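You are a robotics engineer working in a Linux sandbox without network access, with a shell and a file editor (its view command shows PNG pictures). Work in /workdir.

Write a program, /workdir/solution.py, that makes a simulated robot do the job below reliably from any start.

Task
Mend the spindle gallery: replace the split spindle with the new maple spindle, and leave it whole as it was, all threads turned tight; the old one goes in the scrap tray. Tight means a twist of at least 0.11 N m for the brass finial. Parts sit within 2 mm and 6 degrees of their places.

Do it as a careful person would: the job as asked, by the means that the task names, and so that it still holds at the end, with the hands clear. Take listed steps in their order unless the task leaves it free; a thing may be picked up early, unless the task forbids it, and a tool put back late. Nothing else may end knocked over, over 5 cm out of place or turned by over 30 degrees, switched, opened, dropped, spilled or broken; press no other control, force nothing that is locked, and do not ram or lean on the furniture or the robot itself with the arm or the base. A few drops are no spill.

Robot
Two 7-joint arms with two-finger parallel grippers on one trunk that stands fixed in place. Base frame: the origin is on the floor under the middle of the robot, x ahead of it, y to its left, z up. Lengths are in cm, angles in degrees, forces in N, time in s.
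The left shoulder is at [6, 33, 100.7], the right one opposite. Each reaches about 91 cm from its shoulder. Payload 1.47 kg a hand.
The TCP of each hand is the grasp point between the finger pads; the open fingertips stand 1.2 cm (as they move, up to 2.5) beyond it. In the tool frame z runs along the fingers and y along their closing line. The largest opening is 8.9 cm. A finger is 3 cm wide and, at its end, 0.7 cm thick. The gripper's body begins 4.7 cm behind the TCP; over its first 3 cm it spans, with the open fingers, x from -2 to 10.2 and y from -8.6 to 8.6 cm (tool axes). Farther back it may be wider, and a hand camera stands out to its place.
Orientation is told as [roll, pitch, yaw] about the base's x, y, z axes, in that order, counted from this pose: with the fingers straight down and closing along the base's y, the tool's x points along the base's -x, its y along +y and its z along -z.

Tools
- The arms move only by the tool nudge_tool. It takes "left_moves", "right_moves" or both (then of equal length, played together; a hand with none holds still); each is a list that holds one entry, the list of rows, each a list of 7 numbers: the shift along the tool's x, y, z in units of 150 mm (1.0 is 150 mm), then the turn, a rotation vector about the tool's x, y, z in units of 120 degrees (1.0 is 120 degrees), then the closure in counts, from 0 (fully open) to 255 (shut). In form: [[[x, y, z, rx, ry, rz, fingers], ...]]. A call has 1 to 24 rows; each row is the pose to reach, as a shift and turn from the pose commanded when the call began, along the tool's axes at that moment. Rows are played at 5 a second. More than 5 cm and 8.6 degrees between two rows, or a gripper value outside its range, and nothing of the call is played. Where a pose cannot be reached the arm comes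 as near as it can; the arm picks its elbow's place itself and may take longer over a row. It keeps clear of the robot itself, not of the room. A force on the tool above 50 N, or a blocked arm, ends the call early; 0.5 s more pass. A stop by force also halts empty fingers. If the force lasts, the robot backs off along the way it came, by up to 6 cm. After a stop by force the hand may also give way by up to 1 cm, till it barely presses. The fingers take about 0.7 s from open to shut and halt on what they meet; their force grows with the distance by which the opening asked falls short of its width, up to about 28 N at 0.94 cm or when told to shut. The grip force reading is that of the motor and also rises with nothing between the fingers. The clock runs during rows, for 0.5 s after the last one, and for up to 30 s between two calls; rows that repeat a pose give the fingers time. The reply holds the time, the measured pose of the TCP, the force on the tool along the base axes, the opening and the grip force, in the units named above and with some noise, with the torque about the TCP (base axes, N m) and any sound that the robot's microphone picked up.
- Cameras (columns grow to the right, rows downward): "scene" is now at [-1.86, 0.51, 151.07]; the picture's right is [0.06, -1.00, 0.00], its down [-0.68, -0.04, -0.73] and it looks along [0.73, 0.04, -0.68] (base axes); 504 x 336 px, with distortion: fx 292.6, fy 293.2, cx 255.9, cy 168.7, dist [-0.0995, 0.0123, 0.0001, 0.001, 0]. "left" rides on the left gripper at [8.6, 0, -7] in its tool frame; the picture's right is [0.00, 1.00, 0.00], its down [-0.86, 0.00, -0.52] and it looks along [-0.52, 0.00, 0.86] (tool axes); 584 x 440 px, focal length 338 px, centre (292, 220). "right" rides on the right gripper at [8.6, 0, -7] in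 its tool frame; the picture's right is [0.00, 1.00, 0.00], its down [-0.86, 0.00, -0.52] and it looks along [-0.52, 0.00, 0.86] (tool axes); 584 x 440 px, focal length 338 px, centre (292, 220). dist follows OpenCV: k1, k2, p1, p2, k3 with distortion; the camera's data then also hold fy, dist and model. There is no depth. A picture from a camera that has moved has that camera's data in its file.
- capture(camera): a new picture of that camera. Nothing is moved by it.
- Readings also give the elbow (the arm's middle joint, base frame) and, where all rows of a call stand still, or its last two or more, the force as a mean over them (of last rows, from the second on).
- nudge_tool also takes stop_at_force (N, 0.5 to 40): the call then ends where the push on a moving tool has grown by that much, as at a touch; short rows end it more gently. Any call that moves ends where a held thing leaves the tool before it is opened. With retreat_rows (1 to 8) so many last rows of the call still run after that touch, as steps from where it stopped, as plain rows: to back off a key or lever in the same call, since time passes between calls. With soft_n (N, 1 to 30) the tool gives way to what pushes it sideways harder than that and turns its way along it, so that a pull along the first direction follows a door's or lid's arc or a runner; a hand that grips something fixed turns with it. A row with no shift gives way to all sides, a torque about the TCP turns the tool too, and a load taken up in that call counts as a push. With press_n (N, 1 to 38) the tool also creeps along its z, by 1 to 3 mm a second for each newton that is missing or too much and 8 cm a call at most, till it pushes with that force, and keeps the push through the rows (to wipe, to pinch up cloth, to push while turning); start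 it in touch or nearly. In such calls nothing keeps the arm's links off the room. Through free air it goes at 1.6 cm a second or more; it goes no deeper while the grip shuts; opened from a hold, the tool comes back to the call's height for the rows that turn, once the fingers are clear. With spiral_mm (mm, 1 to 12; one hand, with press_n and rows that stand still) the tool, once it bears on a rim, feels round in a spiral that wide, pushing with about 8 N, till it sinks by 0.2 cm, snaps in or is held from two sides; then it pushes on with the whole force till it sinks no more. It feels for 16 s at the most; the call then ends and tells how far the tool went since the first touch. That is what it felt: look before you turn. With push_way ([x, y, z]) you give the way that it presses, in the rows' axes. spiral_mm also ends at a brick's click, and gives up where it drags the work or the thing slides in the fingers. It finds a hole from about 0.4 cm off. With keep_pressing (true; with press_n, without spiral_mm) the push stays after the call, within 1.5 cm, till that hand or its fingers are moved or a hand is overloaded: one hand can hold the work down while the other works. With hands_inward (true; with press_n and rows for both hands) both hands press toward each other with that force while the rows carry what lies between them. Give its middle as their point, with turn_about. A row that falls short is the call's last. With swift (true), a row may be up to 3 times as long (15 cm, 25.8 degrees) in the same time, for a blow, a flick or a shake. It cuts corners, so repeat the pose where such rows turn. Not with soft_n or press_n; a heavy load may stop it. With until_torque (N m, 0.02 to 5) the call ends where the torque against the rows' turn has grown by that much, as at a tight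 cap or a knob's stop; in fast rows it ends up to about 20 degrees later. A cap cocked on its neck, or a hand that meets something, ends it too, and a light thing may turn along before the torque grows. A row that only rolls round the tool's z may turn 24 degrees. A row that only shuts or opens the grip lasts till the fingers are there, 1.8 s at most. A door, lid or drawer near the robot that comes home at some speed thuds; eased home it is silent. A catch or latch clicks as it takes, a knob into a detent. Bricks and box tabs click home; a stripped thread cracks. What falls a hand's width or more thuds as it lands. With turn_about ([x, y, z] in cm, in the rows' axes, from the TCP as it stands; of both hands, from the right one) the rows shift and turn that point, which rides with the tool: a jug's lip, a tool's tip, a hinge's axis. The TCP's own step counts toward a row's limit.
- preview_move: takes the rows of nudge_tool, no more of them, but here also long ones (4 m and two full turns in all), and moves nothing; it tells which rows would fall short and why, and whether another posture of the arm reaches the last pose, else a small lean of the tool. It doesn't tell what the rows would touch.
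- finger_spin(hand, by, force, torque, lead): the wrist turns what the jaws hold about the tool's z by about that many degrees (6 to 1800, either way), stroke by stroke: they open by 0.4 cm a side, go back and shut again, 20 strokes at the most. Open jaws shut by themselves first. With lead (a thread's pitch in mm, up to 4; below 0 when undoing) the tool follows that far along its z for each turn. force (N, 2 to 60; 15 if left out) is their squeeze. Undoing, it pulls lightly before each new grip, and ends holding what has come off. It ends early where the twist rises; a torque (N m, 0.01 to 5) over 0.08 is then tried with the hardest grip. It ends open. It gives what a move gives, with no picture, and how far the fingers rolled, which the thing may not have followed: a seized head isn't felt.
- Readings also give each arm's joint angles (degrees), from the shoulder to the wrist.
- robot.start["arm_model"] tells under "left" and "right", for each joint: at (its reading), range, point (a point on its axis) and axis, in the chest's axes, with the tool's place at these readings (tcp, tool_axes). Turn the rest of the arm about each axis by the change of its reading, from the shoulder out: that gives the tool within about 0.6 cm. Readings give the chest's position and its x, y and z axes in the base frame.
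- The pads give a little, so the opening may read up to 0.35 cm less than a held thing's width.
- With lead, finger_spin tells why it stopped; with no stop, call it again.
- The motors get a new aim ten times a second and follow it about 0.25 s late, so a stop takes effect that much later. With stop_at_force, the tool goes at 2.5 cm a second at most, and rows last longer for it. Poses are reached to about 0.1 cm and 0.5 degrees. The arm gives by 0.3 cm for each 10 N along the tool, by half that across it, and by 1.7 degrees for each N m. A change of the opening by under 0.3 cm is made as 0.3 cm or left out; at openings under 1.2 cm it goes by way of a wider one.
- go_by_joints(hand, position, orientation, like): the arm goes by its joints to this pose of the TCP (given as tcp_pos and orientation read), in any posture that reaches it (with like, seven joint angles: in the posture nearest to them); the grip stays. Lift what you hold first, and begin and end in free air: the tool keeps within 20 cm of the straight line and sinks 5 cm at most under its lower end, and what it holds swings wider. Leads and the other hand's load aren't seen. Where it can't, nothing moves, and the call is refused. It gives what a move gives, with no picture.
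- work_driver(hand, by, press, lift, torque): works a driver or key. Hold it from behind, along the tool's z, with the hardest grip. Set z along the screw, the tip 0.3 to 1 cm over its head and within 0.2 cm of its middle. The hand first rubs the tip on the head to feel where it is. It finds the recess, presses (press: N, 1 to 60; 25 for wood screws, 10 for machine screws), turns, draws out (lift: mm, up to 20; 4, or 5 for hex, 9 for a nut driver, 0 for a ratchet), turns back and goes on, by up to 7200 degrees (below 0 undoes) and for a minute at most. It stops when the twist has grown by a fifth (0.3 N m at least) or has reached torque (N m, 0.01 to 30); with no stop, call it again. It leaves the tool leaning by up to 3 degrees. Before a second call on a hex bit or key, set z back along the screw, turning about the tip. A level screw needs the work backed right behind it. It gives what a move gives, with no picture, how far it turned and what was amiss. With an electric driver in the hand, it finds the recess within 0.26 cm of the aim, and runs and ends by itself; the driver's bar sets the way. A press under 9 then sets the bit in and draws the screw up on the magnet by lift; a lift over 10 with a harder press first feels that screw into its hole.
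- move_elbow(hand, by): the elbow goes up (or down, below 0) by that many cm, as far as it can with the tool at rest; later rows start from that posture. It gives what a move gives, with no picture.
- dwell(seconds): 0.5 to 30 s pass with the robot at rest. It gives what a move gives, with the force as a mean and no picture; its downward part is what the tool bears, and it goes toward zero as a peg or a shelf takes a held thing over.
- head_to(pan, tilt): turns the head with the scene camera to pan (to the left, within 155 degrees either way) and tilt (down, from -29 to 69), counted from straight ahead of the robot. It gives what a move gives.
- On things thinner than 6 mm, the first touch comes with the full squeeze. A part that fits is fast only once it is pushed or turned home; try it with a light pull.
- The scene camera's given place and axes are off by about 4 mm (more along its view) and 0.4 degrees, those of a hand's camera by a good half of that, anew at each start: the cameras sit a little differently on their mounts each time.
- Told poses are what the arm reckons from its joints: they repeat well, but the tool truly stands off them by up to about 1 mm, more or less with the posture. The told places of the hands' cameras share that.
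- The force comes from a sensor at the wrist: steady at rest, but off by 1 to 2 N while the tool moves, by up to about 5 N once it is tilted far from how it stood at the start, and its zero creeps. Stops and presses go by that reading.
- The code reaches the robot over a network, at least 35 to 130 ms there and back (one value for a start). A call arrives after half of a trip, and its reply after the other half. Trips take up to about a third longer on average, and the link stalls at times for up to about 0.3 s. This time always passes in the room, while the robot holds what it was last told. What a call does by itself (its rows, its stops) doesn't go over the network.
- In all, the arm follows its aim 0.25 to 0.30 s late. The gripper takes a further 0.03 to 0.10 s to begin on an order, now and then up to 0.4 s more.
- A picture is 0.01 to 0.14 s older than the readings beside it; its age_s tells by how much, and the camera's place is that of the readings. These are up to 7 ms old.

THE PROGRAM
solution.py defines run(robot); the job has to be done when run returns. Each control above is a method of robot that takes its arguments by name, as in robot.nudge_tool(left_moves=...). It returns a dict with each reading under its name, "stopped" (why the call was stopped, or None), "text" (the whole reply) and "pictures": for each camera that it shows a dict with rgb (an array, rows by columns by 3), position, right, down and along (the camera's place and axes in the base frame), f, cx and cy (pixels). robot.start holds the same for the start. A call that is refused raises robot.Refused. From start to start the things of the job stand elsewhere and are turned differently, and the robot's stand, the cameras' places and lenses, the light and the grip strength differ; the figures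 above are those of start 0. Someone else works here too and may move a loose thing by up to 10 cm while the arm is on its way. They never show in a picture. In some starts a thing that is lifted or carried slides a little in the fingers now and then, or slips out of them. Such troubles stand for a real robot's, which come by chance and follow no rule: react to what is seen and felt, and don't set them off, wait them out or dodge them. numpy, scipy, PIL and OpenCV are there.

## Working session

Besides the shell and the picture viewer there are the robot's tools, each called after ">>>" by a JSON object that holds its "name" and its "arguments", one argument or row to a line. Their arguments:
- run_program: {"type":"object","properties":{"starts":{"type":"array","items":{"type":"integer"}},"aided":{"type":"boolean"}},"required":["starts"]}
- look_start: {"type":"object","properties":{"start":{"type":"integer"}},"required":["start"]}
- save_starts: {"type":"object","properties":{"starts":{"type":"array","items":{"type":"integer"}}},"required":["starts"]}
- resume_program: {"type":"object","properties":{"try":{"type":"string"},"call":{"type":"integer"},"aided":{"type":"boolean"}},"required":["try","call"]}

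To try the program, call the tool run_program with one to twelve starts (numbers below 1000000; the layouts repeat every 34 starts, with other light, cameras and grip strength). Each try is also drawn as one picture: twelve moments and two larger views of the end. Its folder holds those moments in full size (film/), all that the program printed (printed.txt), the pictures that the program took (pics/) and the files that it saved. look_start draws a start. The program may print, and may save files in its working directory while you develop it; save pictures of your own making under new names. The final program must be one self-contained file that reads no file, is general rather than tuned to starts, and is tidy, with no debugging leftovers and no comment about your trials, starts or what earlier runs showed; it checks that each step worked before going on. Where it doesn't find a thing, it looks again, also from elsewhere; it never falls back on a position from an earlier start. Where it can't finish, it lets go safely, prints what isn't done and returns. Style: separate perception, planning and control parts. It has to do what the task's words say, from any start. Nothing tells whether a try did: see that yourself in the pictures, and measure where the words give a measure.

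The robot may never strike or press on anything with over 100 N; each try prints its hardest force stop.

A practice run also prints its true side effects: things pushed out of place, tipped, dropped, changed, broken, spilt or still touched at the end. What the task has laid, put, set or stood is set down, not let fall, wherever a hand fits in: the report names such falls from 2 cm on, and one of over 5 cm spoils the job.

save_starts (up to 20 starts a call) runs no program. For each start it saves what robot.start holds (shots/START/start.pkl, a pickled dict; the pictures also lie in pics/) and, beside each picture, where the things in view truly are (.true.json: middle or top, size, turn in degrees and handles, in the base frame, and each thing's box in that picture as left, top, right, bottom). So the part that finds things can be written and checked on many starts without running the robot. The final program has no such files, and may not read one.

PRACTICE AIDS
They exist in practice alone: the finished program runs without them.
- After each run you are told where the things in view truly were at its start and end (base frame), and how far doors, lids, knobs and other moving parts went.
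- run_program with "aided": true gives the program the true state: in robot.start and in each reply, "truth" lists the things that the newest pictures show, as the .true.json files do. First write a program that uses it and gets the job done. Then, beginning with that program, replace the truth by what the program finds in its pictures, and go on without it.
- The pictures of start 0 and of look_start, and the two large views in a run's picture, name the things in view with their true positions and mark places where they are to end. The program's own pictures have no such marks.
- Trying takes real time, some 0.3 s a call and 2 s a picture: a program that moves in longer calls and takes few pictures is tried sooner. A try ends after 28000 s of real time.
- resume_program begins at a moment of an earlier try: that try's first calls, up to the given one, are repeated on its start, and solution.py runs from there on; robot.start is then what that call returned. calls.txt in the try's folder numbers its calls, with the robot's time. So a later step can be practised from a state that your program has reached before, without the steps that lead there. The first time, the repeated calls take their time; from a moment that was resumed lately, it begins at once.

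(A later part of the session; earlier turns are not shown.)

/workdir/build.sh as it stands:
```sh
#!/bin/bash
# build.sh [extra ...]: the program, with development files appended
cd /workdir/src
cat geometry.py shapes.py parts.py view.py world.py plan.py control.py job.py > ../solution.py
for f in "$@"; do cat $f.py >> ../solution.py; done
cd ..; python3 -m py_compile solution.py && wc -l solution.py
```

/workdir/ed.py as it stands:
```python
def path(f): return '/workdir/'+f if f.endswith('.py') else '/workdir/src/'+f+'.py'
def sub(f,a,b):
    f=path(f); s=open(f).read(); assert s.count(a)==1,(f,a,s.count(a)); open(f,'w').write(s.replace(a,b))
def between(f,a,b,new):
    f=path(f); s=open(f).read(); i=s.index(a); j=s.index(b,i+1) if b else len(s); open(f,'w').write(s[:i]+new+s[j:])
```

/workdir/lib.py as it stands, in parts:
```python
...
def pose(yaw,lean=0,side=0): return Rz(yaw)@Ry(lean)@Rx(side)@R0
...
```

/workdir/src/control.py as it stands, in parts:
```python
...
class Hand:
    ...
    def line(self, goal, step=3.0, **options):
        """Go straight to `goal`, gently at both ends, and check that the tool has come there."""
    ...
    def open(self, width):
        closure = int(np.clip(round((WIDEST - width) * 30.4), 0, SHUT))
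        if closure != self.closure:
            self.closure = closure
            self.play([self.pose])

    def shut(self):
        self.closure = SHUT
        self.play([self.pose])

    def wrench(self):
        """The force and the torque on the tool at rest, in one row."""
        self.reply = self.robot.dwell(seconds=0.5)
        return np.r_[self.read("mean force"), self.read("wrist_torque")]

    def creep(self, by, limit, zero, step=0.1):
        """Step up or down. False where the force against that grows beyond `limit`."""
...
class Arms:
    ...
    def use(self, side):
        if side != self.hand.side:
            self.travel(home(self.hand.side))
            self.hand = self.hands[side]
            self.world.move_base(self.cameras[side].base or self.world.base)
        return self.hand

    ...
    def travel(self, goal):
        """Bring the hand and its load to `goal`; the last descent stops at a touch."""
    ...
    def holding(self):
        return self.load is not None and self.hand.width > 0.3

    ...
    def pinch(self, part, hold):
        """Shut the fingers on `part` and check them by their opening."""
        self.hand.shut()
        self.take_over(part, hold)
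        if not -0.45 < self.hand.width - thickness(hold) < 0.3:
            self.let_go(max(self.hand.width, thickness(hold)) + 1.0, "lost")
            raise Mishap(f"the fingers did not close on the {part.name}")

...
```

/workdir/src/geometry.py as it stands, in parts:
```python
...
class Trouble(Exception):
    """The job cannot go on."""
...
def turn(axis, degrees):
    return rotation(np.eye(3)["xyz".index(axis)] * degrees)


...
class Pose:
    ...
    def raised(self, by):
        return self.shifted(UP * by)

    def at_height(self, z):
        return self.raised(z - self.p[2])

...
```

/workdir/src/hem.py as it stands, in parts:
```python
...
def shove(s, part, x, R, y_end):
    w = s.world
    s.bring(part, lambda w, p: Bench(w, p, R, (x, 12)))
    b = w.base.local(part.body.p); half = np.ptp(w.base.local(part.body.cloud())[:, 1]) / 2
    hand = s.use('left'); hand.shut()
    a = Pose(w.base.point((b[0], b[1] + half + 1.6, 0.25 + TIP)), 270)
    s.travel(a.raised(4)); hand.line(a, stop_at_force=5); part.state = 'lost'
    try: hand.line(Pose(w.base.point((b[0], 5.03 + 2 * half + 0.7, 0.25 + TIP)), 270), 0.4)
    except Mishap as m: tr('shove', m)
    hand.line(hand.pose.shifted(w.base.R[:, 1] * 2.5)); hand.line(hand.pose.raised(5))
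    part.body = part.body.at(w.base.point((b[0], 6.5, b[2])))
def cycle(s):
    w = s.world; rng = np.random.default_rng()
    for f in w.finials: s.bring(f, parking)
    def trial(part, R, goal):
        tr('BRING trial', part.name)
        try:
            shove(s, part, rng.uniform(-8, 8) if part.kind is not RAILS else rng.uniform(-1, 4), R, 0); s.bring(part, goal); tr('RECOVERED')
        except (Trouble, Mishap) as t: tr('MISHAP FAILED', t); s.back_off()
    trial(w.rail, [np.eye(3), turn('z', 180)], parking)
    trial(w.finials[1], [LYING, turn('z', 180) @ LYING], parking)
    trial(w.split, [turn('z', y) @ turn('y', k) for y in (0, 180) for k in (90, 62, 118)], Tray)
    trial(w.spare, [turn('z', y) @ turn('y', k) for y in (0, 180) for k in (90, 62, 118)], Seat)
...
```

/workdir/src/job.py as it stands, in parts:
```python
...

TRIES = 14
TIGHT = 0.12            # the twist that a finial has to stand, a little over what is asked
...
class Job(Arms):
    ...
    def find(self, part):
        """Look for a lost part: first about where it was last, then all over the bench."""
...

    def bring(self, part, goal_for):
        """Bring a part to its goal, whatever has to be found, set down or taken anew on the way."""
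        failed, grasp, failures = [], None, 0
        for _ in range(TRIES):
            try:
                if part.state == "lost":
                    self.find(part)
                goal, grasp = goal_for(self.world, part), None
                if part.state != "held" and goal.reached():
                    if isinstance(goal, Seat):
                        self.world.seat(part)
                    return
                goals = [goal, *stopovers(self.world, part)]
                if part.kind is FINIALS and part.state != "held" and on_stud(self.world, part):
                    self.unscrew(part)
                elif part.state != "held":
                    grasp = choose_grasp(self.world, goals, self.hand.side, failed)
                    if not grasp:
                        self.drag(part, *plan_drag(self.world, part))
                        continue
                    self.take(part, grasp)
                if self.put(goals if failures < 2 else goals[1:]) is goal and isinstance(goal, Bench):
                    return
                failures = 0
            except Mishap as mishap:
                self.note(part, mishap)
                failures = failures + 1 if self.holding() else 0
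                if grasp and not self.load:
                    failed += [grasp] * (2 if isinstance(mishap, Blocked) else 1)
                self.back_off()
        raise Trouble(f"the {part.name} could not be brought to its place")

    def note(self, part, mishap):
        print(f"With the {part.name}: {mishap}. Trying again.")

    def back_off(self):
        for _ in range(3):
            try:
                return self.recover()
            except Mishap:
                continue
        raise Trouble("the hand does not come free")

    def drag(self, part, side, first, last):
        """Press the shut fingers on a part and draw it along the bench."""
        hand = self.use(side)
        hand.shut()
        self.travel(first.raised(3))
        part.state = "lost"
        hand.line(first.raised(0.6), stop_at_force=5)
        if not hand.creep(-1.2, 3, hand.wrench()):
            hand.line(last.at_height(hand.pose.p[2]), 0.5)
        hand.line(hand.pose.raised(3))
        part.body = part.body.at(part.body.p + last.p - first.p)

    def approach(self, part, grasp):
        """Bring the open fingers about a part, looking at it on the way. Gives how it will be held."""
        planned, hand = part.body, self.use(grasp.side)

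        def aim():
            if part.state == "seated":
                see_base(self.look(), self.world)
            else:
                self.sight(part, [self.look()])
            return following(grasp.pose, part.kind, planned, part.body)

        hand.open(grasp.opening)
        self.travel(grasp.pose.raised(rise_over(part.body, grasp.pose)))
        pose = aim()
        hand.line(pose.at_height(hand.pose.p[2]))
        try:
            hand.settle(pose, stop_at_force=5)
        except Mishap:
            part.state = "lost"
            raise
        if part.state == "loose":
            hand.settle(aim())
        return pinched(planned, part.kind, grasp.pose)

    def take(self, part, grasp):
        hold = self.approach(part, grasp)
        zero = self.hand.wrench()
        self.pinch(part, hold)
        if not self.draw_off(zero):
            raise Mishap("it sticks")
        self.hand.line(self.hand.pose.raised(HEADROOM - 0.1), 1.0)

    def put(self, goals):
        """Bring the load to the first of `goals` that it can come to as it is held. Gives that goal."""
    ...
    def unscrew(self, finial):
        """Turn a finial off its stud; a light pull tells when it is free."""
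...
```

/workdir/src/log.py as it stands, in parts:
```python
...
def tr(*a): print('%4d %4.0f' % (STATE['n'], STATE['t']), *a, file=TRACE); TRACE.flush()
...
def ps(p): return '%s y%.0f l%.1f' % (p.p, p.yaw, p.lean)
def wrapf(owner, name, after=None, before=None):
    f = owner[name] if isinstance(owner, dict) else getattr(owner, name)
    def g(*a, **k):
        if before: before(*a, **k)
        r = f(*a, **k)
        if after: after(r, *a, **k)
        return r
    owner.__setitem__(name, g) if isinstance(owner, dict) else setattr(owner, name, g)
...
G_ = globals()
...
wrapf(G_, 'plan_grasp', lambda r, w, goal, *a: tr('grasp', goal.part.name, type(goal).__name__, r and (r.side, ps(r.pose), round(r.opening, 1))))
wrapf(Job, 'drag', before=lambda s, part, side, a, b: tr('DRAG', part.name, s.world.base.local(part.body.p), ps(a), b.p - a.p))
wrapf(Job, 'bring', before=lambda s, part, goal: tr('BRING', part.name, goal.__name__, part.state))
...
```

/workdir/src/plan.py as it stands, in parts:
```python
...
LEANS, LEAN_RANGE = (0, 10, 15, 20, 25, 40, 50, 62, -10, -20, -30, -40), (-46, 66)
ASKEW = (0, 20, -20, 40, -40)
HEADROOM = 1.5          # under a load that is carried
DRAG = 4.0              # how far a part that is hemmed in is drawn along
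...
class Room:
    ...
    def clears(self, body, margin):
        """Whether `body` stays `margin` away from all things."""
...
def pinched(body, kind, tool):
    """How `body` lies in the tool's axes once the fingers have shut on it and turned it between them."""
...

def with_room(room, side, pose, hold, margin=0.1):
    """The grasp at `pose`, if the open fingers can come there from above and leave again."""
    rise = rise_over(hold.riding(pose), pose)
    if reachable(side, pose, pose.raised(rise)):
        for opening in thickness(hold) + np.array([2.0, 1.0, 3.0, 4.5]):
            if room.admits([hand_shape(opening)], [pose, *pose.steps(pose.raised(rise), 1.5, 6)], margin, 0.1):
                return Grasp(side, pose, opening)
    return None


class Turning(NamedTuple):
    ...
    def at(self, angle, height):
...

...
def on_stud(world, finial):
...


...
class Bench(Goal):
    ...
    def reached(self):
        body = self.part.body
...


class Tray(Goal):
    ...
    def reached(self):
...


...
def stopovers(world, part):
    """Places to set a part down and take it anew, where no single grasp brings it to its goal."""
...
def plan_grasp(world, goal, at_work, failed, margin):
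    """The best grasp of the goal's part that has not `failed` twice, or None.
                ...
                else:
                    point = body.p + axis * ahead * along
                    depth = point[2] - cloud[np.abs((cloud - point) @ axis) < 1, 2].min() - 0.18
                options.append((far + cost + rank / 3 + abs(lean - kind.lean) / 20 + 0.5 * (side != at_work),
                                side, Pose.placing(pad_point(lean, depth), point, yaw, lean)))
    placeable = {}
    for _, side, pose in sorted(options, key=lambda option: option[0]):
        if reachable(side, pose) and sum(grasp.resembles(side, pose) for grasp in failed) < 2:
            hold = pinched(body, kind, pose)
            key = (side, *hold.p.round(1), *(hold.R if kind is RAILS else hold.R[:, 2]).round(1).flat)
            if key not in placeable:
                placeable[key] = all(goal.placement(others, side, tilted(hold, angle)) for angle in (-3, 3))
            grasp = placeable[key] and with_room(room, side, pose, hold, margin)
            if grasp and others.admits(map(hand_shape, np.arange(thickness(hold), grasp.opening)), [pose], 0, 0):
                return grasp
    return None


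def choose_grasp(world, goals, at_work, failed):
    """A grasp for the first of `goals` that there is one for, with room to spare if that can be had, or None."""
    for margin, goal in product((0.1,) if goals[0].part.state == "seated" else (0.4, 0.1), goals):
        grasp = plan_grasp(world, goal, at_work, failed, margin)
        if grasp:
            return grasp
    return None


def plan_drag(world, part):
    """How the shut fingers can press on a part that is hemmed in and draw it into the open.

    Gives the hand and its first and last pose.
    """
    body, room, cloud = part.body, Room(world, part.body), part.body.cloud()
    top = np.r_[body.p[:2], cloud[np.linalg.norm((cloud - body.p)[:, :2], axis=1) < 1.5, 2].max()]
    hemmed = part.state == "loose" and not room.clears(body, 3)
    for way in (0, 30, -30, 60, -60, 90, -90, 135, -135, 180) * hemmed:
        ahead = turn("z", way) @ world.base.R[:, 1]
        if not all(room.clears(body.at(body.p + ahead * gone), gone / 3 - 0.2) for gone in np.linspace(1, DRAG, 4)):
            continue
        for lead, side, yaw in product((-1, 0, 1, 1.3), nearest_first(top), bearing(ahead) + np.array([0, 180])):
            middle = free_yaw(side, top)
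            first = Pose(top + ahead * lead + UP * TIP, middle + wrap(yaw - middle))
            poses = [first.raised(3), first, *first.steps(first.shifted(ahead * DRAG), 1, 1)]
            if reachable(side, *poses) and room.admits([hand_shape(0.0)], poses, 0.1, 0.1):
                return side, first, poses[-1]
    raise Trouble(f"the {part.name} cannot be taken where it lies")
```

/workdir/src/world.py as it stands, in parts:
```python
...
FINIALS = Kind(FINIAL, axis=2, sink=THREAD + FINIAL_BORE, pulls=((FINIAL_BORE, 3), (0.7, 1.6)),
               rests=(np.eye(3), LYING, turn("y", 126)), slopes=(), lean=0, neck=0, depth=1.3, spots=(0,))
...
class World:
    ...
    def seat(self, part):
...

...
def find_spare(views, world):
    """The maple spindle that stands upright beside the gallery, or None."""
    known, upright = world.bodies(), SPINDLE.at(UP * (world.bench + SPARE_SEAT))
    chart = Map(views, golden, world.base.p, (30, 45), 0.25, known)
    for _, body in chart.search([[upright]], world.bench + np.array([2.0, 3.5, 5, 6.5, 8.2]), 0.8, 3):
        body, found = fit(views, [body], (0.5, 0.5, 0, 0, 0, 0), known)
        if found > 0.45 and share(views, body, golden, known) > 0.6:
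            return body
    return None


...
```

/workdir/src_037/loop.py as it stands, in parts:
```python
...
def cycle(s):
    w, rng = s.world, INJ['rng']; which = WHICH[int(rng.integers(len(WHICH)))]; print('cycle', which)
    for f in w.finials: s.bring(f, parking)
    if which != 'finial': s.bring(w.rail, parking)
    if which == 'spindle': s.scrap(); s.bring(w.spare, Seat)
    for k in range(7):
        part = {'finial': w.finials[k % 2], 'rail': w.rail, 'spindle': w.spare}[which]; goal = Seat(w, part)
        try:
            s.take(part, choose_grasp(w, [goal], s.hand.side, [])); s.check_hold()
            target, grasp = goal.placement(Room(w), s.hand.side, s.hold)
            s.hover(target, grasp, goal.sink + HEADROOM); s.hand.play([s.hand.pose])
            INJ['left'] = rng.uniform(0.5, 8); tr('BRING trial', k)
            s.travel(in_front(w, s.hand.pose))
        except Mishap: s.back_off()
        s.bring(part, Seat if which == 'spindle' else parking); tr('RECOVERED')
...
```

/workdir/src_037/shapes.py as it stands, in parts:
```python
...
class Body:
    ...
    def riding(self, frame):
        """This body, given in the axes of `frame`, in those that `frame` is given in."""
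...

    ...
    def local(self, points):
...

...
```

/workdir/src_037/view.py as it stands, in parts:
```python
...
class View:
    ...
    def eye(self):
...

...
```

```bash
cd /workdir && grep -hE "MISHAP|DRAG|UNFOLD|WRIST|RECOVERED|BRING trial|STOP|None err|cpu" runs/043_start226/trace.txt | grep -v torque | cut -c1-170; echo; grep -n "BRING trial split" -A60 runs/043_start226/trace.txt | grep -v "grasp.*None" | cut -c1-170 | sed -n 8,50p
```

```text
 209  317 BRING trial rail
 274  396 DRAG rail [4.21 6.36 0.69] [54.71  9.97 83.86] y-0 l0.0 [-4.    0.01  0.  ]
 353  526 RECOVERED
 353  526 BRING trial left finial
 414  598 DRAG left finial [3.36 6.14 1.11] [54.93  9.11 84.63] y180 l0.0 [-4.    0.01  0.  ]
 447  676 STOP stopped in row 2 (left hand): the force on the tool changed by as much as was asked; the c
 447  676 MISHAP left finial stopped in row 2 (left hand): the force on the tool changed by as much as was asked [52.03  9.09 82.96] y269 l-0.1 4.24
 464  721 STOP stopped in row 2 (left hand): the force on the tool changed by as much as was asked; the c
 464  721 MISHAP left finial stopped in row 2 (left hand): the force on the tool changed by as much as was asked [52.08  9.02 83.02] y269 l0.0 4.24
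 483  771 STOP stopped in row 2 (right hand): the force on the tool changed by as much as was asked; the 
 483  771 MISHAP left finial stopped in row 2 (right hand): the force on the tool changed by as much as was asked [52.27  9.11 83.61] y90 l0.0 4.24
 493  785 DRAG left finial [3.17 7.89 1.11] [52.96  9.15 84.6 ] y180 l0.0 [-4. -0.  0.]
 570  900 RECOVERED
 570  900 BRING trial split spindle
 590  927 WRIST left [-67.1, 52.4, 76.0, 148.2, -42.6, -3.9, -34.0]
 591  929 WRIST left [-70.4, 81.7, 81.0, 136.6, -38.7, 28.0, -60.7]
 614  954 WRIST left [17.1, 43.6, 36.9, 78.0, 147.0, -71.6, -51.9]
 623  976 WRIST left [-18.9, -18.8, 0.4, 114.1, 0.0, 84.7, -0.1]
 623  976 UNFOLD None
 651 1043 MISHAP split spindle it sticks [52.87  2.24 82.83] y230 l50.0 1.48
 685 1118 MISHAP split spindle the fingers did not close on the split spindle [52.2   2.23 85.57] y220 l62.0 2.59
 709 1183 MISHAP split spindle the fingers did not close on the split spindle [52.47  2.63 85.83] y220 l50.0 2.56
 725 1236 WRIST right [73.5, -9.3, -33.4, 136.2, 10.9, -10.6, -15.5]
 736 1255 MISHAP split spindle the fingers did not close on the split spindle [52.1   2.49 85.55] y221 l62.0 2.59
 741 1264 WRIST right [32.8, -10.2, 0.6, 125.6, 0.1, 33.3, 0.0]
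 746 1268 DRAG split spindle [0.71 6.1  0.64] [52.76  6.68 83.63] y0 l0.0 [-4. -0.  0.]
 781 1386 WRIST right [60.0, -9.6, -22.2, 137.9, -3.1, -10.8, -1.6]
 797 1409   hold split spindle None err [ 1.32 -0.79  0.67] tilt 90/106
 799 1414   hold split spindle None err [ 1.18 -0.47  1.31] tilt 90/116
 801 1419   hold split spindle None err [ 1.19 -0.42  1.21] tilt 90/116
 811 1443 WRIST right [129.5, -32.5, -82.2, 100.3, 127.4, -60.9, -138.0]
 812 1443 MISHAP split spindle the tray has been moved [ 53.48 -19.51 105.63] y196 l31.2 1.27
 820 1455 WRIST right [85.9, -9.9, -44.6, 135.5, 85.8, -46.6, -62.7]
 844 1488 WRIST right [102.2, -34.9, -65.2, 112.7, 126.0, -61.8, -132.4]
 849 1499 WRIST right [-16.2, -19.0, -1.9, 114.3, -0.6, 84.6, 0.5]
 849 1499 UNFOLD None
 854 1504 RECOVERED
 854 1504 BRING trial new spindle
 883 1546 WRIST left [22.0, 27.0, -31.8, 133.8, -87.1, -65.4, 27.7]
 884 1547 WRIST left [16.8, 41.9, -26.1, 112.9, -97.6, -81.7, 27.5]
 908 1579 WRIST left [-19.6, -18.7, 0.9, 113.9, 0.4, 85.0, -0.3]
 908 1579 UNFOLD None
 913 1596 STOP stopped in row 2 (left hand): the force on the tool changed by as much as was asked; the c
 913 1596 MISHAP FAILED stopped in row 2 (left hand): the force on the tool changed by as much as was asked
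 919 1607 cpu 460

186- 586  918 set_down [47.99  5.53 82.16] [48.    7.82 83.47] y90 l62.0
187- 590  927 WRIST left [-67.1, 52.4, 76.0, 148.2, -42.6, -3.9, -34.0]
188- 591  929 WRIST left [-70.4, 81.7, 81.0, 136.6, -38.7, 28.0, -60.7]
189- 593  931   pic 58 bring/put/set_down/check_hold
190- 593  931   hold split spindle [0.1  0.   0.06] err [ 0.01 -0.14  0.  ] tilt 62/62
191- 609  944   let go [48.05  5.57 82.19] lost
192- 614  954 WRIST left [17.1, 43.6, 36.9, 78.0, 147.0, -71.6, -51.9]
193- 620  965 BRING split spindle Tray lost
194- 623  976 WRIST left [-18.9, -18.8, 0.4, 114.1, 0.0, 84.7, -0.1]
195- 623  976 UNFOLD None
196- 629  984   pic 59 bring/find2/find/look_at
197- 632  987   pic 60 bring/find2/find/look_at
198- 632  987   seek split spindle 14 mark 0.90 [0.41 6.78 0.64] err [ 0.06 -0.11 -0.17] tilt 90/90
199- 632  987 TRUE (array([0.5, 6.8, 0.8]), 90, -3.0)
203- 632  987 grasp split spindle Tray ('left', '[52.37  2.25 82.82] y227 l50.0', np.float64(2.3))
204- 637 1030   pic 61 bring/take/approach/aim
205- 637 1030   match split spindle mark 0.91 moved [0.03 0.05 0.  ] err [ 0.09 -0.06 -0.17] tilt 90/90
206- 640 1033   pic 62 bring/take/approach/aim
207- 640 1033   match split spindle mark 0.47 moved [ 0.21 -0.02  0.  ] err [-0.2  -0.07 -0.07] tilt 90/90
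208- 651 1043   draw split spindle take False [-2.6 -4.1  2.3]
209- 651 1043 MISHAP split spindle it sticks [52.87  2.24 82.83] y230 l50.0 1.48
210- 655 1047   draw split spindle recover False [-4.8 -1.4]
211- 655 1047   let go [55.42  5.65 80.59] lost
212- 662 1058   pic 63 bring/find2/find/look_at
213- 665 1060   pic 64 bring/find2/find/look_at
214- 665 1060   seek split spindle 14 mark 0.83 [0.51 6.2  0.65] err [ 0.03 -0.11 -0.07] tilt 90/90
215- 665 1060 TRUE (array([0.6, 6.2, 0.7]), 90, -10.0)
219- 665 1060 grasp split spindle Tray ('left', '[52.14  2.2  82.57] y220 l62.0', np.float64(2.3))
220- 670 1103   pic 65 bring/take/approach/aim
221- 670 1103   match split spindle mark 0.84 moved [ 0.03  0.05 -0.01] err [ 0.06 -0.06 -0.07] tilt 90/90
222- 677 1110   pic 66 bring/take/approach/aim
223- 677 1110   match split spindle mark 0.82 moved [ 0.01 -0.    0.01] err [ 0.07 -0.06 -0.07] tilt 90/90
224- 683 1115   let go [55.62  5.27 80.54] lost
225- 685 1118 MISHAP split spindle the fingers did not close on the split spindle [52.2   2.23 85.57] y220 l62.0 2.59
226- 692 1128   pic 67 bring/find2/find/look_at
227- 695 1131   pic 68 bring/find2/find/look_at
228- 695 1131   seek split spindle 14 mark 0.83 [0.6  6.25 0.64] err [-0.02 -0.11 -0.07] tilt 90/90
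229- 695 1131 TRUE (array([0.7, 6.2, 0.7]), 90, -10.0)
233- 695 1131 grasp split spindle Tray ('left', '[52.42  2.59 82.83] y220 l50.0', np.float64(2.3))
234- 700 1174   pic 69 bring/take/approach/aim
235- 700 1174   match split spindle mark 0.88 moved [ 0.03  0.02 -0.  ] err [ 0.01 -0.1  -0.07] tilt 90/90
236- 704 1178   pic 70 bring/take/approach/aim
237- 704 1178   match split spindle mark 0.86 moved [0.01 0.03 0.  ] err [ 0.01 -0.06 -0.07] tilt 90/90
```

```bash
cd /workdir && for s in 229 230 232; do echo == $s; grep -hE "MISHAP|DRAG|UNFOLD|WRIST|RECOVERED|BRING trial|None err|cpu" runs/043_start$s/trace.txt | cut -c1-150; done
```

```text
== 229
 255  437 BRING trial rail
 319  514 DRAG rail [3.06 6.32 0.61] [57.77 14.05 83.78] y-0 l0.0 [-4.  0.  0.]
 398  644 RECOVERED
 398  644 BRING trial left finial
 425  674 MISHAP left finial stopped in row 2 (left hand): the held thing left the tool [63.   44.84 85.65] y270 l-30.1 0.0
 465  733 MISHAP left finial stopped in row 13 (left hand): the held thing left the tool [53.15 21.94 85.92] y270 l40.6 0.0
 537  823 DRAG left finial [6.31 6.16 1.11] [59.93 17.3  84.67] y180 l0.0 [-4.  0.  0.]
 570  900 MISHAP left finial stopped in row 2 (left hand): the force on the tool changed by as much as was asked [57.15 17.24 83.03] y269 l0.3 4.2
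 587  943 MISHAP left finial stopped in row 2 (left hand): the force on the tool changed by as much as was asked [57.15 17.23 83.38] y269 l0.2 4.23
 604  986 MISHAP left finial stopped in row 2 (left hand): the force on the tool changed by as much as was asked [57.14 17.32 83.02] y91 l0.2 4.23
 623 1033 MISHAP left finial stopped in row 2 (right hand): the force on the tool changed by as much as was asked [57.04 16.97 82.98] y91 l-9.6 4.23
 637 1052 DRAG left finial [6.32 7.9  1.11] [58.02 17.3  84.68] y180 l0.0 [-4. -0.  0.]
 717 1166 RECOVERED
 717 1166 BRING trial split spindle
 741 1198 WRIST left [-45.8, 49.7, 61.3, 111.1, -151.7, -21.2, 81.9]
 768 1233 WRIST left [-18.2, -19.1, 0.0, 114.5, -0.2, 84.4, 0.1]
 768 1233 UNFOLD None
 784 1267 DRAG split spindle [-5.16  6.52  0.64] [57.57  5.76 83.7 ] y0 l0.0 [-4. -0.  0.]
 865 1436 RECOVERED
 865 1436 BRING trial new spindle
 923 1514 MISHAP FAILED stopped in row 2 (left hand): the force on the tool changed by as much as was asked
 929 1525 cpu 246
== 230
 283  458 BRING trial rail
 350  540 DRAG rail [1.98 6.2  0.64] [64.61 18.13 83.84] y180 l0.0 [-4.  0.  0.]
 427  662 RECOVERED
 427  662 BRING trial left finial
 490  734 DRAG left finial [1.42 5.97 1.1 ] [63.83 17.56 84.67] y180 l0.0 [-4.  0.  0.]
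 514  782 DRAG left finial [1.43 7.77 1.1 ] [63.04 17.58 84.67] y180 l0.0 [-4.  0.  0.]
 595  890 RECOVERED
 595  890 BRING trial split spindle
 647  952 MISHAP FAILED stopped in row 2 (left hand): the force on the tool changed by as much as was asked
 650  957 BRING trial new spindle
 714 1035 DRAG new spindle [1.57 5.69 0.66] [63.02 17.12 83.72] y210 l0.0 [-3.46 -2.    0.  ]
 739 1091 DRAG new spindle [1.13 6.36 0.65] [62.48 17.33 83.71] y-0 l0.0 [-4.  0.  0.]
 786 1197   hold new spindle None err [ 1.33 -0.76  0.98] tilt 90/107
 788 1202   hold new spindle None err [1.26 0.07 2.76] tilt 90/137
 790 1207   hold new spindle None err [1.27 1.08 3.5 ] tilt 90/154
 795 1217   hold new spindle None err [ 0.03  3.53 -1.72] tilt 180/116
 797 1221   hold new spindle None err [-0.02  3.47 -1.7 ] tilt 180/116
 799 1225   hold new spindle None err [ 0.01  3.54 -1.72] tilt 180/116
 859 1286 RECOVERED
 862 1291 cpu 157
== 232
 212  314 BRING trial rail
 281  396 DRAG rail [1.36 6.27 0.72] [54.76  2.32 83.88] y1 l0.0 [-4.   -0.04  0.  ]
 308  456 DRAG rail [1.27 7.83 0.92] [53.2   2.22 84.31] y181 l0.0 [-4.   -0.04  0.  ]
 384  571 RECOVERED
 384  571 BRING trial left finial
 465  677 MISHAP left finial the fingers did not close on the left finial [53.45  8.17 87.67] y181 l25.0 4.52
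 475  688 DRAG left finial [7.14 6.01 1.1 ] [53.97  8.09 84.67] y181 l0.0 [-4.   -0.04  0.  ]
 501  738 DRAG left finial [7.05 7.78 1.1 ] [53.19  8.   84.67] y181 l0.0 [-4.   -0.04  0.  ]
 574  841 RECOVERED
 574  841 BRING trial split spindle
 597  870 WRIST left [-123.5, -37.6, 125.7, 131.4, -70.9, -72.6, 37.9]
 622  896 WRIST left [-78.0, -31.7, 109.9, 114.7, 26.7, 58.3, 88.5]
 654  972   hold split spindle None err [ 1.41 -0.69  0.9 ] tilt 90/106
 656  977   hold split spindle None err [1.4  0.09 2.57] tilt 90/134
 658  982   hold split spindle None err [1.32 1.25 3.62] tilt 90/156
 661  988 MISHAP split spindle stopped in row 3 (left hand): the force on the tool changed by as much as was asked [48.14 -0.47 89.95] y228 l49.9 0.76
 667  992   hold split spindle None err [1.24 1.22 3.59] tilt 90/155
 669  996   hold split spindle None err [1.23 1.18 3.57] tilt 90/155
 671 1001   hold split spindle None err [1.27 1.23 3.59] tilt 90/155
 674 1009 MISHAP split spindle stopped in row 6 (left hand): the force on the tool changed by as much as was asked [48.04 -0.57 89.83] y228 l49.9 0.79
 680 1013   hold split spindle None err [1.16 1.09 3.53] tilt 90/152
 682 1017   hold split spindle None err [1.15 1.1  3.44] tilt 90/152
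 684 1022   hold split spindle None err [1.19 1.05 3.49] tilt 90/152
 686 1030 WRIST left [-31.2, 37.4, 55.4, 97.8, -154.9, -47.0, 88.7]
 687 1034 MISHAP split spindle stopped in row 5 (left hand): the force on the tool changed by as much as was asked [47.98  5.17 89.66] y90 l50.1 0.76
 693 1038   hold split spindle None err [ 0.02 -1.44  3.34] tilt 90/150
 695 1042   hold split spindle None err [-0.05 -1.46  3.36] tilt 90/150
 697 1046   hold split spindle None err [-0.04 -1.46  3.44] tilt 90/150
 700 1054 MISHAP split spindle stopped in row 6 (left hand): the force on the tool changed by as much as was asked [47.98  5.14 89.5 ] y90 l50.0 0.76
 706 1059   hold split spindle None err [ 0.04 -1.25  3.26] tilt 90/147
 708 1064   hold split spindle None err [ 0.12 -1.25  3.24] tilt 90/147
 710 1068   hold split spindle None err [ 0.08 -1.28  3.29] tilt 90/147
 713 1076 MISHAP split spindle stopped in row 6 (left hand): the force on the tool changed by as much as was asked [48.08  5.09 89.33] y90 l49.9 0.76
 719 1080   hold split spindle None err [ 0.12 -1.01  3.13] tilt 90/143
 721 1085   hold split spindle None err [-0.01 -1.11  3.14] tilt 90/143
 723 1090   hold split spindle None err [-0.01 -1.07  3.14] tilt 90/143
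 727 1099 MISHAP split spindle it has turned in the fingers [48.01  5.14 84.88] y91 l50.0 0.76
 736 1114 WRIST left [22.7, 48.2, 49.3, 73.7, -56.3, 107.4, 148.2]
 822 1215 RECOVERED
 822 1215 BRING trial new spindle
 851 1258 WRIST left [-53.4, 46.3, 64.0, 128.1, -126.5, -14.6, 54.7]
 876 1291 WRIST left [-19.9, -18.9, 1.1, 114.2, 0.5, 84.5, -0.4]
 876 1291 UNFOLD None
 892 1325 DRAG new spindle [2.09 6.04 0.66] [53.05  2.99 83.72] y180 l0.0 [-4.   -0.01  0.  ]
 934 1431 MISHAP new spindle it sticks [51.89 -1.27 82.59] y229 l62.0 1.44
 940 1435   hold new spindle None err [ 1.3  -0.69 -0.11] tilt 90/90
 942 1440   hold new spindle None err [ 1.07 -0.57 -0.12] tilt 90/90
 944 1446   hold new spindle None err [ 1.07 -0.61 -0.07] tilt 90/90
 950 1457   hold new spindle None err [ 1.14 -0.1  -0.25] tilt 180/160
 952 1462   hold new spindle None err [ 1.15 -0.15 -0.26] tilt 180/159
 954 1467   hold new spindle None err [ 1.15 -0.14 -0.23] tilt 180/160
 999 1514   hold new spindle None err [ 1.05 -0.11 -0.24] tilt 180/161
1001 1519   hold new spindle None err [ 1.06 -0.14 -0.27] tilt 180/161
1003 1525   hold new spindle None err [ 1.03 -0.13 -0.24] tilt 180/161
1048 1570   hold new spindle None err [ 1.06 -0.12 -0.24] tilt 180/162
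1050 1576   hold new spindle None err [ 0.95 -0.15 -0.22] tilt 180/162
1052 1581   hold new spindle None err [ 0.97 -0.06 -0.22] tilt 180/162
1093 1624   hold new spindle None err [ 0.97 -0.14 -0.26] tilt 180/162
1095 1630   hold new spindle None err [ 1.   -0.07 -0.24] tilt 180/163
1097 1636   hold new spindle None err [ 1.01 -0.06 -0.2 ] tilt 180/163
1143 1683   hold new spindle None err [ 0.92 -0.05 -0.21] tilt 180/164
1145 1688   hold new spindle None err [ 0.91 -0.11 -0.26] tilt 180/164
1147 1693   hold new spindle None err [ 0.89 -0.07 -0.2 ] tilt 180/164
1194 1740   hold new spindle None err [ 0.92 -0.09 -0.16] tilt 180/165
1196 1746   hold new spindle None err [ 0.84 -0.07 -0.19] tilt 180/165
1198 1751   hold new spindle None err [ 0.8  -0.14 -0.21] tilt 180/165
1240 1793   hold new spindle None err [ 0.86 -0.14 -0.15] tilt 180/165
1242 1799   hold new spindle None err [ 0.8  -0.13 -0.14] tilt 180/165
1244 1804   hold new spindle None err [ 0.76 -0.1  -0.21] tilt 180/165
1286 1846   hold new spindle None err [ 0.74 -0.07 -0.16] tilt 180/167
1288 1852   hold new spindle None err [ 0.68 -0.17 -0.15] tilt 180/167
1290 1857   hold new spindle None err [ 0.73 -0.17 -0.21] tilt 180/168
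1333 1900   hold new spindle None err [ 0.6  -0.12 -0.18] tilt 180/169
1335 1906   hold new spindle None err [ 0.64 -0.09 -0.13] tilt 180/169
1337 1911   hold new spindle None err [ 0.54 -0.18 -0.11] tilt 180/169
1375 1951   hold new spindle None err [ 0.23 -0.14 -0.08] tilt 180/176
1377 1956   hold new spindle None err [ 0.22 -0.12 -0.05] tilt 180/176
1379 1961   hold new spindle None err [ 0.18 -0.12 -0.02] tilt 180/176
1409 1993 MISHAP new spindle it does not go in [59.85  7.07 92.57] y270 l-28.0 1.28
1419 2011 WRIST left [-16.5, -2.7, 44.9, 140.7, 96.8, 27.0, -120.2]
1420 2012 WRIST left [-23.1, 11.8, 36.9, 132.3, 77.6, 55.4, -135.3]
1423 2016   hold new spindle None err [-0.16 -0.07 -0.3 ] tilt 90/90
1425 2021   hold new spindle None err [-0.16 -0.07 -0.3 ] tilt 90/90
1427 2026   hold new spindle None err [-0.1  -0.09 -0.27] tilt 90/90
1460 2080 WRIST left [-82.3, -51.1, 98.1, 126.6, 90.6, 73.4, 63.0]
1471 2089 WRIST left [-81.5, -51.2, 96.5, 126.6, 89.9, 74.4, 63.6]
1527 2142 RECOVERED
1530 2149 cpu 454
```

```bash
cd /workdir && cat > /tmp/e.py <<'EOF'
from ed import *
sub('plan', 'ASKEW = (0, 20, -20, 40, -40)\n', 'ASKEW = (0, 20, -20)\nROOMY, NARROW = 0.4, 0.1        # what the fingers keep from other things about a part\n')
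sub('plan', 'def with_room(room, side, pose, hold, margin=0.1):', 'def with_room(room, side, pose, hold, margin=NARROW):')
sub('plan', '''            hold = pinched(body, kind, pose)
            key =''', '''            hold = pinched(body, kind, pose)
            if abs(axis @ pose.R[:, 1]) > 0.2 and not others.clears(hold.riding(pose), 0.1):
                continue
            key =''')
between('plan', 'def choose_grasp(', 'def plan_drag(', '''def choose_grasp(world, goals, at_work, failed, margin):
    """A grasp for the first of `goals` that there is one for, or None."""
    return next(filter(None, (plan_grasp(world, goal, at_work, failed, margin) for goal in goals)), None)


''')
sub('plan', '''    Gives the hand and its first and last pose.
''', '''    Gives the hand and its first and last pose, or None.
''')
sub('plan', '''    raise Trouble(f"the {part.name} cannot be taken where it lies")''', '''    return None''')
between('job', '    def bring(self, part, goal_for):', '    def note(self, part, mishap):', '''    def bring(self, part, goal_for):
        """Bring a part to its goal, whatever has to be found, set down or taken anew on the way."""
        world, failed, grasp, failures = self.world, [], None, 0
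        for attempt in range(TRIES):
            try:
                if part.state == "lost":
                    self.find(part)
                goal, grasp = goal_for(world, part), None
                if part.state != "held" and goal.reached():
                    if isinstance(goal, Seat):
                        world.seat(part)
                    return
                goals = [goal, *stopovers(world, part)]
                if part.kind is FINIALS and part.state != "held" and on_stud(world, part):
                    self.unscrew(part)
                elif part.state != "held":
                    if part.state == "loose":
                        grasp = choose_grasp(world, goals, self.hand.side, failed, ROOMY)
                        if not grasp and attempt < TRIES / 2 and self.drag(part):
                            continue
                    grasp = grasp or choose_grasp(world, goals, self.hand.side, failed, NARROW)
                    if not grasp:
                        raise Trouble(f"the {part.name} cannot be taken where it lies")
                    self.take(part, grasp)
                if self.put(goals if failures < 2 else goals[1:]) is goal and isinstance(goal, Bench):
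                    return
                failures = 0
            except Mishap as mishap:
                self.note(part, mishap)
                failures = failures + 1 if self.holding() else 0
                if grasp and not self.load:
                    failed += [grasp] * (2 if isinstance(mishap, Blocked) else 1)
                self.back_off()
        raise Trouble(f"the {part.name} could not be brought to its place")

''')
between('job', '    def drag(self, part, side, first, last):', '    def approach(self, part, grasp):', '''    def drag(self, part):
        """Press the shut fingers on a part and draw it into the open. False where that is no help."""
        plan = plan_drag(self.world, part)
        if not plan:
            return False
        side, first, last = plan
        hand = self.use(side)
        self.travel(first.raised(3))
        hand.shut()
        part.state = "lost"
        hand.line(first.raised(0.6), stop_at_force=5)
        if not hand.creep(-1.2, 3, hand.wrench()):
            hand.line(last.at_height(hand.pose.p[2]), 0.5)
        hand.line(hand.pose.raised(3))
        part.body = part.body.at(part.body.p + last.p - first.p)
        return True

''')
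sub('job', '''        self.travel(first.raised(3))
        hand.shut()
''', '''        hand.shut()
        self.travel(first.raised(3))
''')
sub('job', 'TRIES = 14', 'TRIES = 18')
sub('log', '''wrapf(Job, 'drag', before=lambda s, part, side, a, b: tr('DRAG', part.name, s.world.base.local(part.body.p), ps(a), b.p - a.p))''', '''wrapf(G_, 'plan_drag', lambda r, w, part: tr('DRAG', part.name, w.base.local(part.body.p), r and (r[0], ps(r[1]), r[2].p - r[1].p)))''')
sub('loop', 's.hand.side, []))', 's.hand.side, [], 0.1))')
sub('hem', "s.travel(a.raised(4)); hand.line(a, stop_at_force=5); part.state = 'lost'", "s.travel(a.raised(4)); part.state = 'lost'; hand.line(a, stop_at_force=5)")
sub('hem', "    b = w.base.local(part.body.p); half", "    if part.state == 'lost': s.find(part)\n    b = w.base.local(part.body.p); half")
sub('hem', "    trial(w.rail, [np.eye(3), turn('z', 180)], parking)\n", "    s.bring(w.rail, parking)\n")
EOF
PYTHONPATH=. python3 /tmp/e.py; ./build.sh log hem; cat t_drop.py
```

```text
1995 solution.py
"""t_drop.py kind n seed: planner on random drop poses"""
from dev import *
import t_plan as tp
from t_plan import *
kind,n,seed=sys.argv[1],int(sys.argv[2]),int(sys.argv[3]); rng=np.random.default_rng(seed); bad=0
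for k in range(n):
    G=LAY[rng.integers(9)]; w=mk(G)
    def park(p,x,y=11.5): p.body=resting(p.kind.shape,w.base.R,0); p.body=p.body.at(p.body.p+w.base.point((x,y,0))); p.state='loose'
    park(w.finials[0],-17,12); park(w.finials[1],33,2)
    p,goal={'f':(w.finials[rng.integers(2)],Seat),'r':(w.rail,Seat),'s':(w.spare,Seat),'o':(w.split,Tray)}[kind]
    if kind in 'so': park(w.rail,46,12)
    if kind!='o': w.split.state='lost'
    if kind in 'fr': w.seat(w.spare)
    if kind=='f': p.state='lost'
    while True:
        R=p.kind.rests[rng.integers(len(p.kind.rests))] if kind!='r' else turn('x',0)
        yaw=rng.uniform(0,360) if kind!='r' else rng.normal(0,12)+rng.choice([0,180])
        xy=(rng.uniform(-25,30),rng.uniform(0,17)) if kind!='r' else (rng.uniform(-8,14),rng.uniform(5,16))
        b=resting(p.kind.shape,w.base.R@turn('z',yaw)@R,0); b=b.at(b.p+w.base.point((*xy,0))); p.state='lost'
        if Room(w).clears(b,0.05): break
    p.body=b; p.state='loose'; t=time.time()
    r=sim(w,p,goal,verbose=False)
    if not r or time.time()-t>20: bad+=not r; print(G,p.name,np.round(xy,1),'yaw %.0f'%yaw,'tilt %.0f'%np.degrees(np.arccos(b.R[2,2])),r,'%.0fs'%(time.time()-t))
print(kind,'bad',bad,'of',n)
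```

```bash
cd /workdir && cat t_plan.py; nproc
```

```text
from dev import *
src('geometry','shapes','parts','view','world','plan'); from dev import *
World.clutter=lambda s,b:0
LAY=[(70,11),(65,-4),(55,11),(65,1),(65,11),(70,16),(60,6),(60,1),(65,6)]
def mk(G):
    g=np.array([*G,80.0]); w=World(BASE.at(g,turn('z',90))); w.tray=TRAY.at(g+[-3,-24.5,0]); w.add_spare(SPINDLE.at(g+[-3,23.5,5.1]),w.spindles[3]); return w
def ps(w,p): return '%s y%.0f l%.0f'%(w.base.local(p.p).round(1),p.yaw,p.lean)
def sim(w,part,goal_for,side='left',verbose=True):
    for k in range(6):
        t=time.time(); goal=goal_for(w,part)
        if goal.reached(): return side
        goals=[goal,*stopovers(w,part)]
        if part.kind is FINIALS and on_stud(w,part):
            tu=plan_turning(w,part); g=Grasp(tu.side,tu.pose,4.3); note='span %d'%tu.span
        else:
            note=''
            g=choose_grasp(w,goals,side,[])
            if g is None:
                try: side,a,b=plan_drag(w,part)
                except Trouble: print('  !! no drag'); return None
                print('   drag',w.base.local(part.body.p).round(1),w.base.R.T@(b.p-a.p),ps(w,a),side); part.body=part.body.at(part.body.p+(b.p-a.p)*(0.5 if part.kind is SPINDLES else 1)); continue
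        if g is None: print('  !!',part.name,'no grasp'); return None
        side=g.side; hold=pinched(part.body,part.kind,g.pose); part.state='held'; room=Room(w)
        for i,x in enumerate(goals):
            pl=x.placement(room,side,hold)
            if pl: break
        else: print('  !!',part.name,'no place'); return None
        a=g.pose.raised(part.kind.sink+HEADROOM); b=pl[1].pose.raised(x.sink+HEADROOM)
        way=next(routes(w,side,a,b,thickness(hold),hold),None)
        if verbose or way is None: print('  ',part.name,side,note,ps(w,g.pose),'o%.1f'%g.opening,'->',i,ps(w,pl[1].pose),'o%.1f'%pl[1].opening,'route',way and (len(way),round(way[0].p[2],1)),'%.1fs'%(time.time()-t))
        part.body=pl[0]; part.state='loose'
        if i==0:
            if goal_for is Seat: part.tight=True; w.seat(part)
            return side
    print('  !! loop'); return None
if __name__=='__main__':
  for G in [LAY[int(k)] for k in sys.argv[1:]] or LAY:
    w=mk(G); print(G); s='right'
    for part,goal in [(w.finials[0],parking),(w.finials[1],parking),(w.rail,parking),(w.split,Tray),(w.spare,Seat),(w.rail,Seat),(w.finials[1],Seat),(w.finials[0],Seat)]:
        s=sim(w,part,goal,s) or s
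2
```

>>> {"name": "run_program", "arguments": {
  "starts": [226,229,232,233],
  "aided": true
}}

```text
start 226: the program ran to its end; ended at 1244 s after 809 calls; force stops 0; side effects: none; picture: runs/044_start226/film.png
truly, at the start (base frame, cm): maple spindle middle [60.0, 14.5, 86.1], turned -90.0 degrees; new maple spindle middle [57.0, 29.5, 85.1], turned -90.0 degrees; maple spindle middle [60.0, 6.0, 86.1], turned -90.0 degrees; maple spindle middle [60.0, 1.7, 86.1], turned -90.0 degrees; maple spindle middle [60.0, -2.5, 86.1], turned -90.0 degrees; gallery rail middle [60.0, 6.0, 90.3], turned -90.0 degrees; brass finial middle [60.0, 18.8, 92.7], turned -90.0 degrees; brass finial middle [60.0, -6.8, 92.7], turned -90.0 degrees; split spindle middle [60.0, 10.2, 86.1], turned -90.0 degrees; scrap tray top [57.0, -18.5, 80.4], turned -90.0 degrees; gallery base middle [60.0, 6.0, 86.3], turned -90.0 degrees; lid middle [75.5, -20.5, 99.3], turned -110.0 degrees; scrap tray middle [57.0, -18.5, 81.2], turned -90.0 degrees
truly, at the end (base frame, cm): maple spindle middle [60.0, 14.4, 86.1], turned -90.0 degrees; new maple spindle middle [60.1, 10.2, 86.1], turned 165.0 degrees; maple spindle middle [60.0, 6.0, 86.1], turned -90.0 degrees; maple spindle middle [60.0, 1.7, 86.1], turned -90.0 degrees; maple spindle middle [60.0, -2.5, 86.1], turned -90.0 degrees; gallery rail middle [48.0, 52.2, 80.7], turned -90.0 degrees; brass finial middle [58.0, 38.6, 81.7], turned 15.0 degrees; brass finial middle [47.9, -11.0, 81.7], turned 30.0 degrees; split spindle middle [57.1, -17.7, 81.1], turned 92.0 degrees; scrap tray top [57.1, -18.2, 80.4], turned -88.0 degrees; scrap tray middle [57.1, -18.2, 81.2], turned -88.0 degrees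; lid middle [75.5, -20.5, 99.3], turned -110.0 degrees
The gallery is mended, its finials are tight and the split spindle lies in the tray.

start 229: the program ran to its end; ended at 1311 s after 848 calls; force stops 0; side effects: none; picture: runs/044_start229/film.png
truly, at the start (base frame, cm): maple spindle middle [65.0, 19.5, 86.1], turned -90.0 degrees; new maple spindle middle [62.0, 34.5, 85.1], turned -90.0 degrees; maple spindle middle [65.0, 11.0, 86.1], turned -90.0 degrees; maple spindle middle [65.0, 6.7, 86.1], turned -90.0 degrees; maple spindle middle [65.0, 2.5, 86.1], turned -90.0 degrees; gallery rail middle [65.0, 11.0, 90.3], turned -90.0 degrees; brass finial middle [65.0, 23.8, 92.7], turned -90.0 degrees; brass finial middle [65.0, -1.8, 92.7], turned -90.0 degrees; split spindle middle [65.0, 15.2, 86.1], turned -90.0 degrees; scrap tray top [62.0, -13.5, 80.4], turned -90.0 degrees; scrap tray middle [62.0, -13.5, 81.2], turned -90.0 degrees; gallery base middle [65.0, 11.0, 86.3], turned -90.0 degrees
truly, at the end (base frame, cm): maple spindle middle [65.0, 19.5, 86.1], turned -90.0 degrees; new maple spindle middle [65.0, 15.2, 86.1], turned 45.0 degrees; maple spindle middle [65.0, 11.0, 86.1], turned -90.0 degrees; maple spindle middle [65.0, 6.7, 86.1], turned -90.0 degrees; maple spindle middle [65.0, 2.5, 86.1], turned -90.0 degrees; gallery rail middle [52.8, 57.1, 80.7], turned -90.0 degrees; brass finial middle [63.0, 44.0, 81.7], turned -45.0 degrees; brass finial middle [52.9, -5.9, 81.7], turned -151.0 degrees; split spindle middle [61.8, -13.8, 81.1], turned -100.0 degrees; scrap tray top [62.0, -13.6, 80.4], turned -90.0 degrees
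The gallery is mended, its finials are tight and the split spindle lies in the tray.

start 232: the program ran to its end; ended at 1129 s after 772 calls; force stops 0; side effects: none; picture: runs/044_start232/film.png
truly, at the start (base frame, cm): maple spindle middle [60.0, 9.5, 86.1], turned -90.0 degrees; new maple spindle middle [57.0, 24.5, 85.1], turned -90.0 degrees; maple spindle middle [60.0, 1.0, 86.1], turned -90.0 degrees; maple spindle middle [60.0, -3.3, 86.1], turned -90.0 degrees; maple spindle middle [60.0, -7.5, 86.1], turned -90.0 degrees; gallery rail middle [60.0, 1.0, 90.3], turned -90.0 degrees; brass finial middle [60.0, 13.8, 92.7], turned -90.0 degrees; brass finial middle [60.0, -11.8, 92.7], turned -90.0 degrees; split spindle middle [60.0, 5.2, 86.1], turned -90.0 degrees; scrap tray top [57.0, -23.5, 80.4], turned -90.0 degrees; scrap tray middle [57.0, -23.5, 81.2], turned -90.0 degrees; gallery base middle [60.0, 1.0, 86.3], turned -90.0 degrees
truly, at the end (base frame, cm): maple spindle middle [60.0, 9.4, 86.1], turned -90.0 degrees; new maple spindle middle [60.0, 5.2, 86.1], turned -165.0 degrees; maple spindle middle [60.0, 0.9, 86.1], turned -90.0 degrees; maple spindle middle [60.0, -3.3, 86.1], turned -90.0 degrees; maple spindle middle [60.0, -7.6, 86.1], turned -90.0 degrees; gallery rail middle [47.9, 47.1, 80.7], turned -90.0 degrees; brass finial middle [58.0, 38.2, 81.7], turned -135.0 degrees; brass finial middle [48.0, -16.0, 81.7], turned 46.0 degrees; split spindle middle [57.0, -23.9, 81.0], turned -90.0 degrees; scrap tray top [57.0, -23.6, 80.4], turned -90.0 degrees; scrap tray middle [57.0, -23.6, 81.2], turned -90.0 degrees; lid middle [75.5, -25.5, 99.3], turned -110.0 degrees; honey dye bottle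 middle [75.5, -25.5, 89.9], turned -110.0 degrees
The gallery is mended, its finials are tight and the split spindle lies in the tray.

start 233: the program ran to its end; ended at 1090 s after 776 calls; force stops 0; side effects: none; picture: runs/044_start233/film.png
truly, at the start (base frame, cm): maple spindle middle [65.0, 14.5, 86.1], turned -90.0 degrees; new maple spindle middle [62.0, 29.5, 85.1], turned -90.0 degrees; maple spindle middle [65.0, 6.0, 86.1], turned -90.0 degrees; maple spindle middle [65.0, 1.7, 86.1], turned -90.0 degrees; maple spindle middle [65.0, -2.5, 86.1], turned -90.0 degrees; gallery rail middle [65.0, 6.0, 90.3], turned -90.0 degrees; brass finial middle [65.0, 18.8, 92.7], turned -90.0 degrees; brass finial middle [65.0, -6.8, 92.7], turned -90.0 degrees; split spindle middle [65.0, 10.2, 86.1], turned -90.0 degrees; scrap tray top [62.0, -18.5, 80.4], turned -90.0 degrees; scrap tray middle [62.0, -18.5, 81.2], turned -90.0 degrees; gallery base middle [65.0, 6.0, 86.3], turned -90.0 degrees
truly, at the end (base frame, cm): maple spindle middle [65.1, 14.4, 86.1], turned -90.0 degrees; new maple spindle middle [65.1, 10.2, 86.1], turned 165.0 degrees; maple spindle middle [65.1, 5.9, 86.1], turned -90.0 degrees; maple spindle middle [65.1, 1.7, 86.1], turned -90.0 degrees; maple spindle middle [65.1, -2.6, 86.1], turned -90.0 degrees; gallery rail middle [53.2, 52.1, 80.7], turned -90.0 degrees; brass finial middle [63.2, 38.8, 81.7], turned 105.0 degrees; brass finial middle [53.0, -11.0, 81.7], turned 31.0 degrees; split spindle middle [61.2, -19.7, 81.1], turned 91.0 degrees; scrap tray top [62.0, -19.5, 80.4], turned -90.0 degrees; scrap tray middle [62.0, -19.5, 81.2], turned -90.0 degrees
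The gallery is mended, its finials are tight and the split spindle lies in the tray.
```

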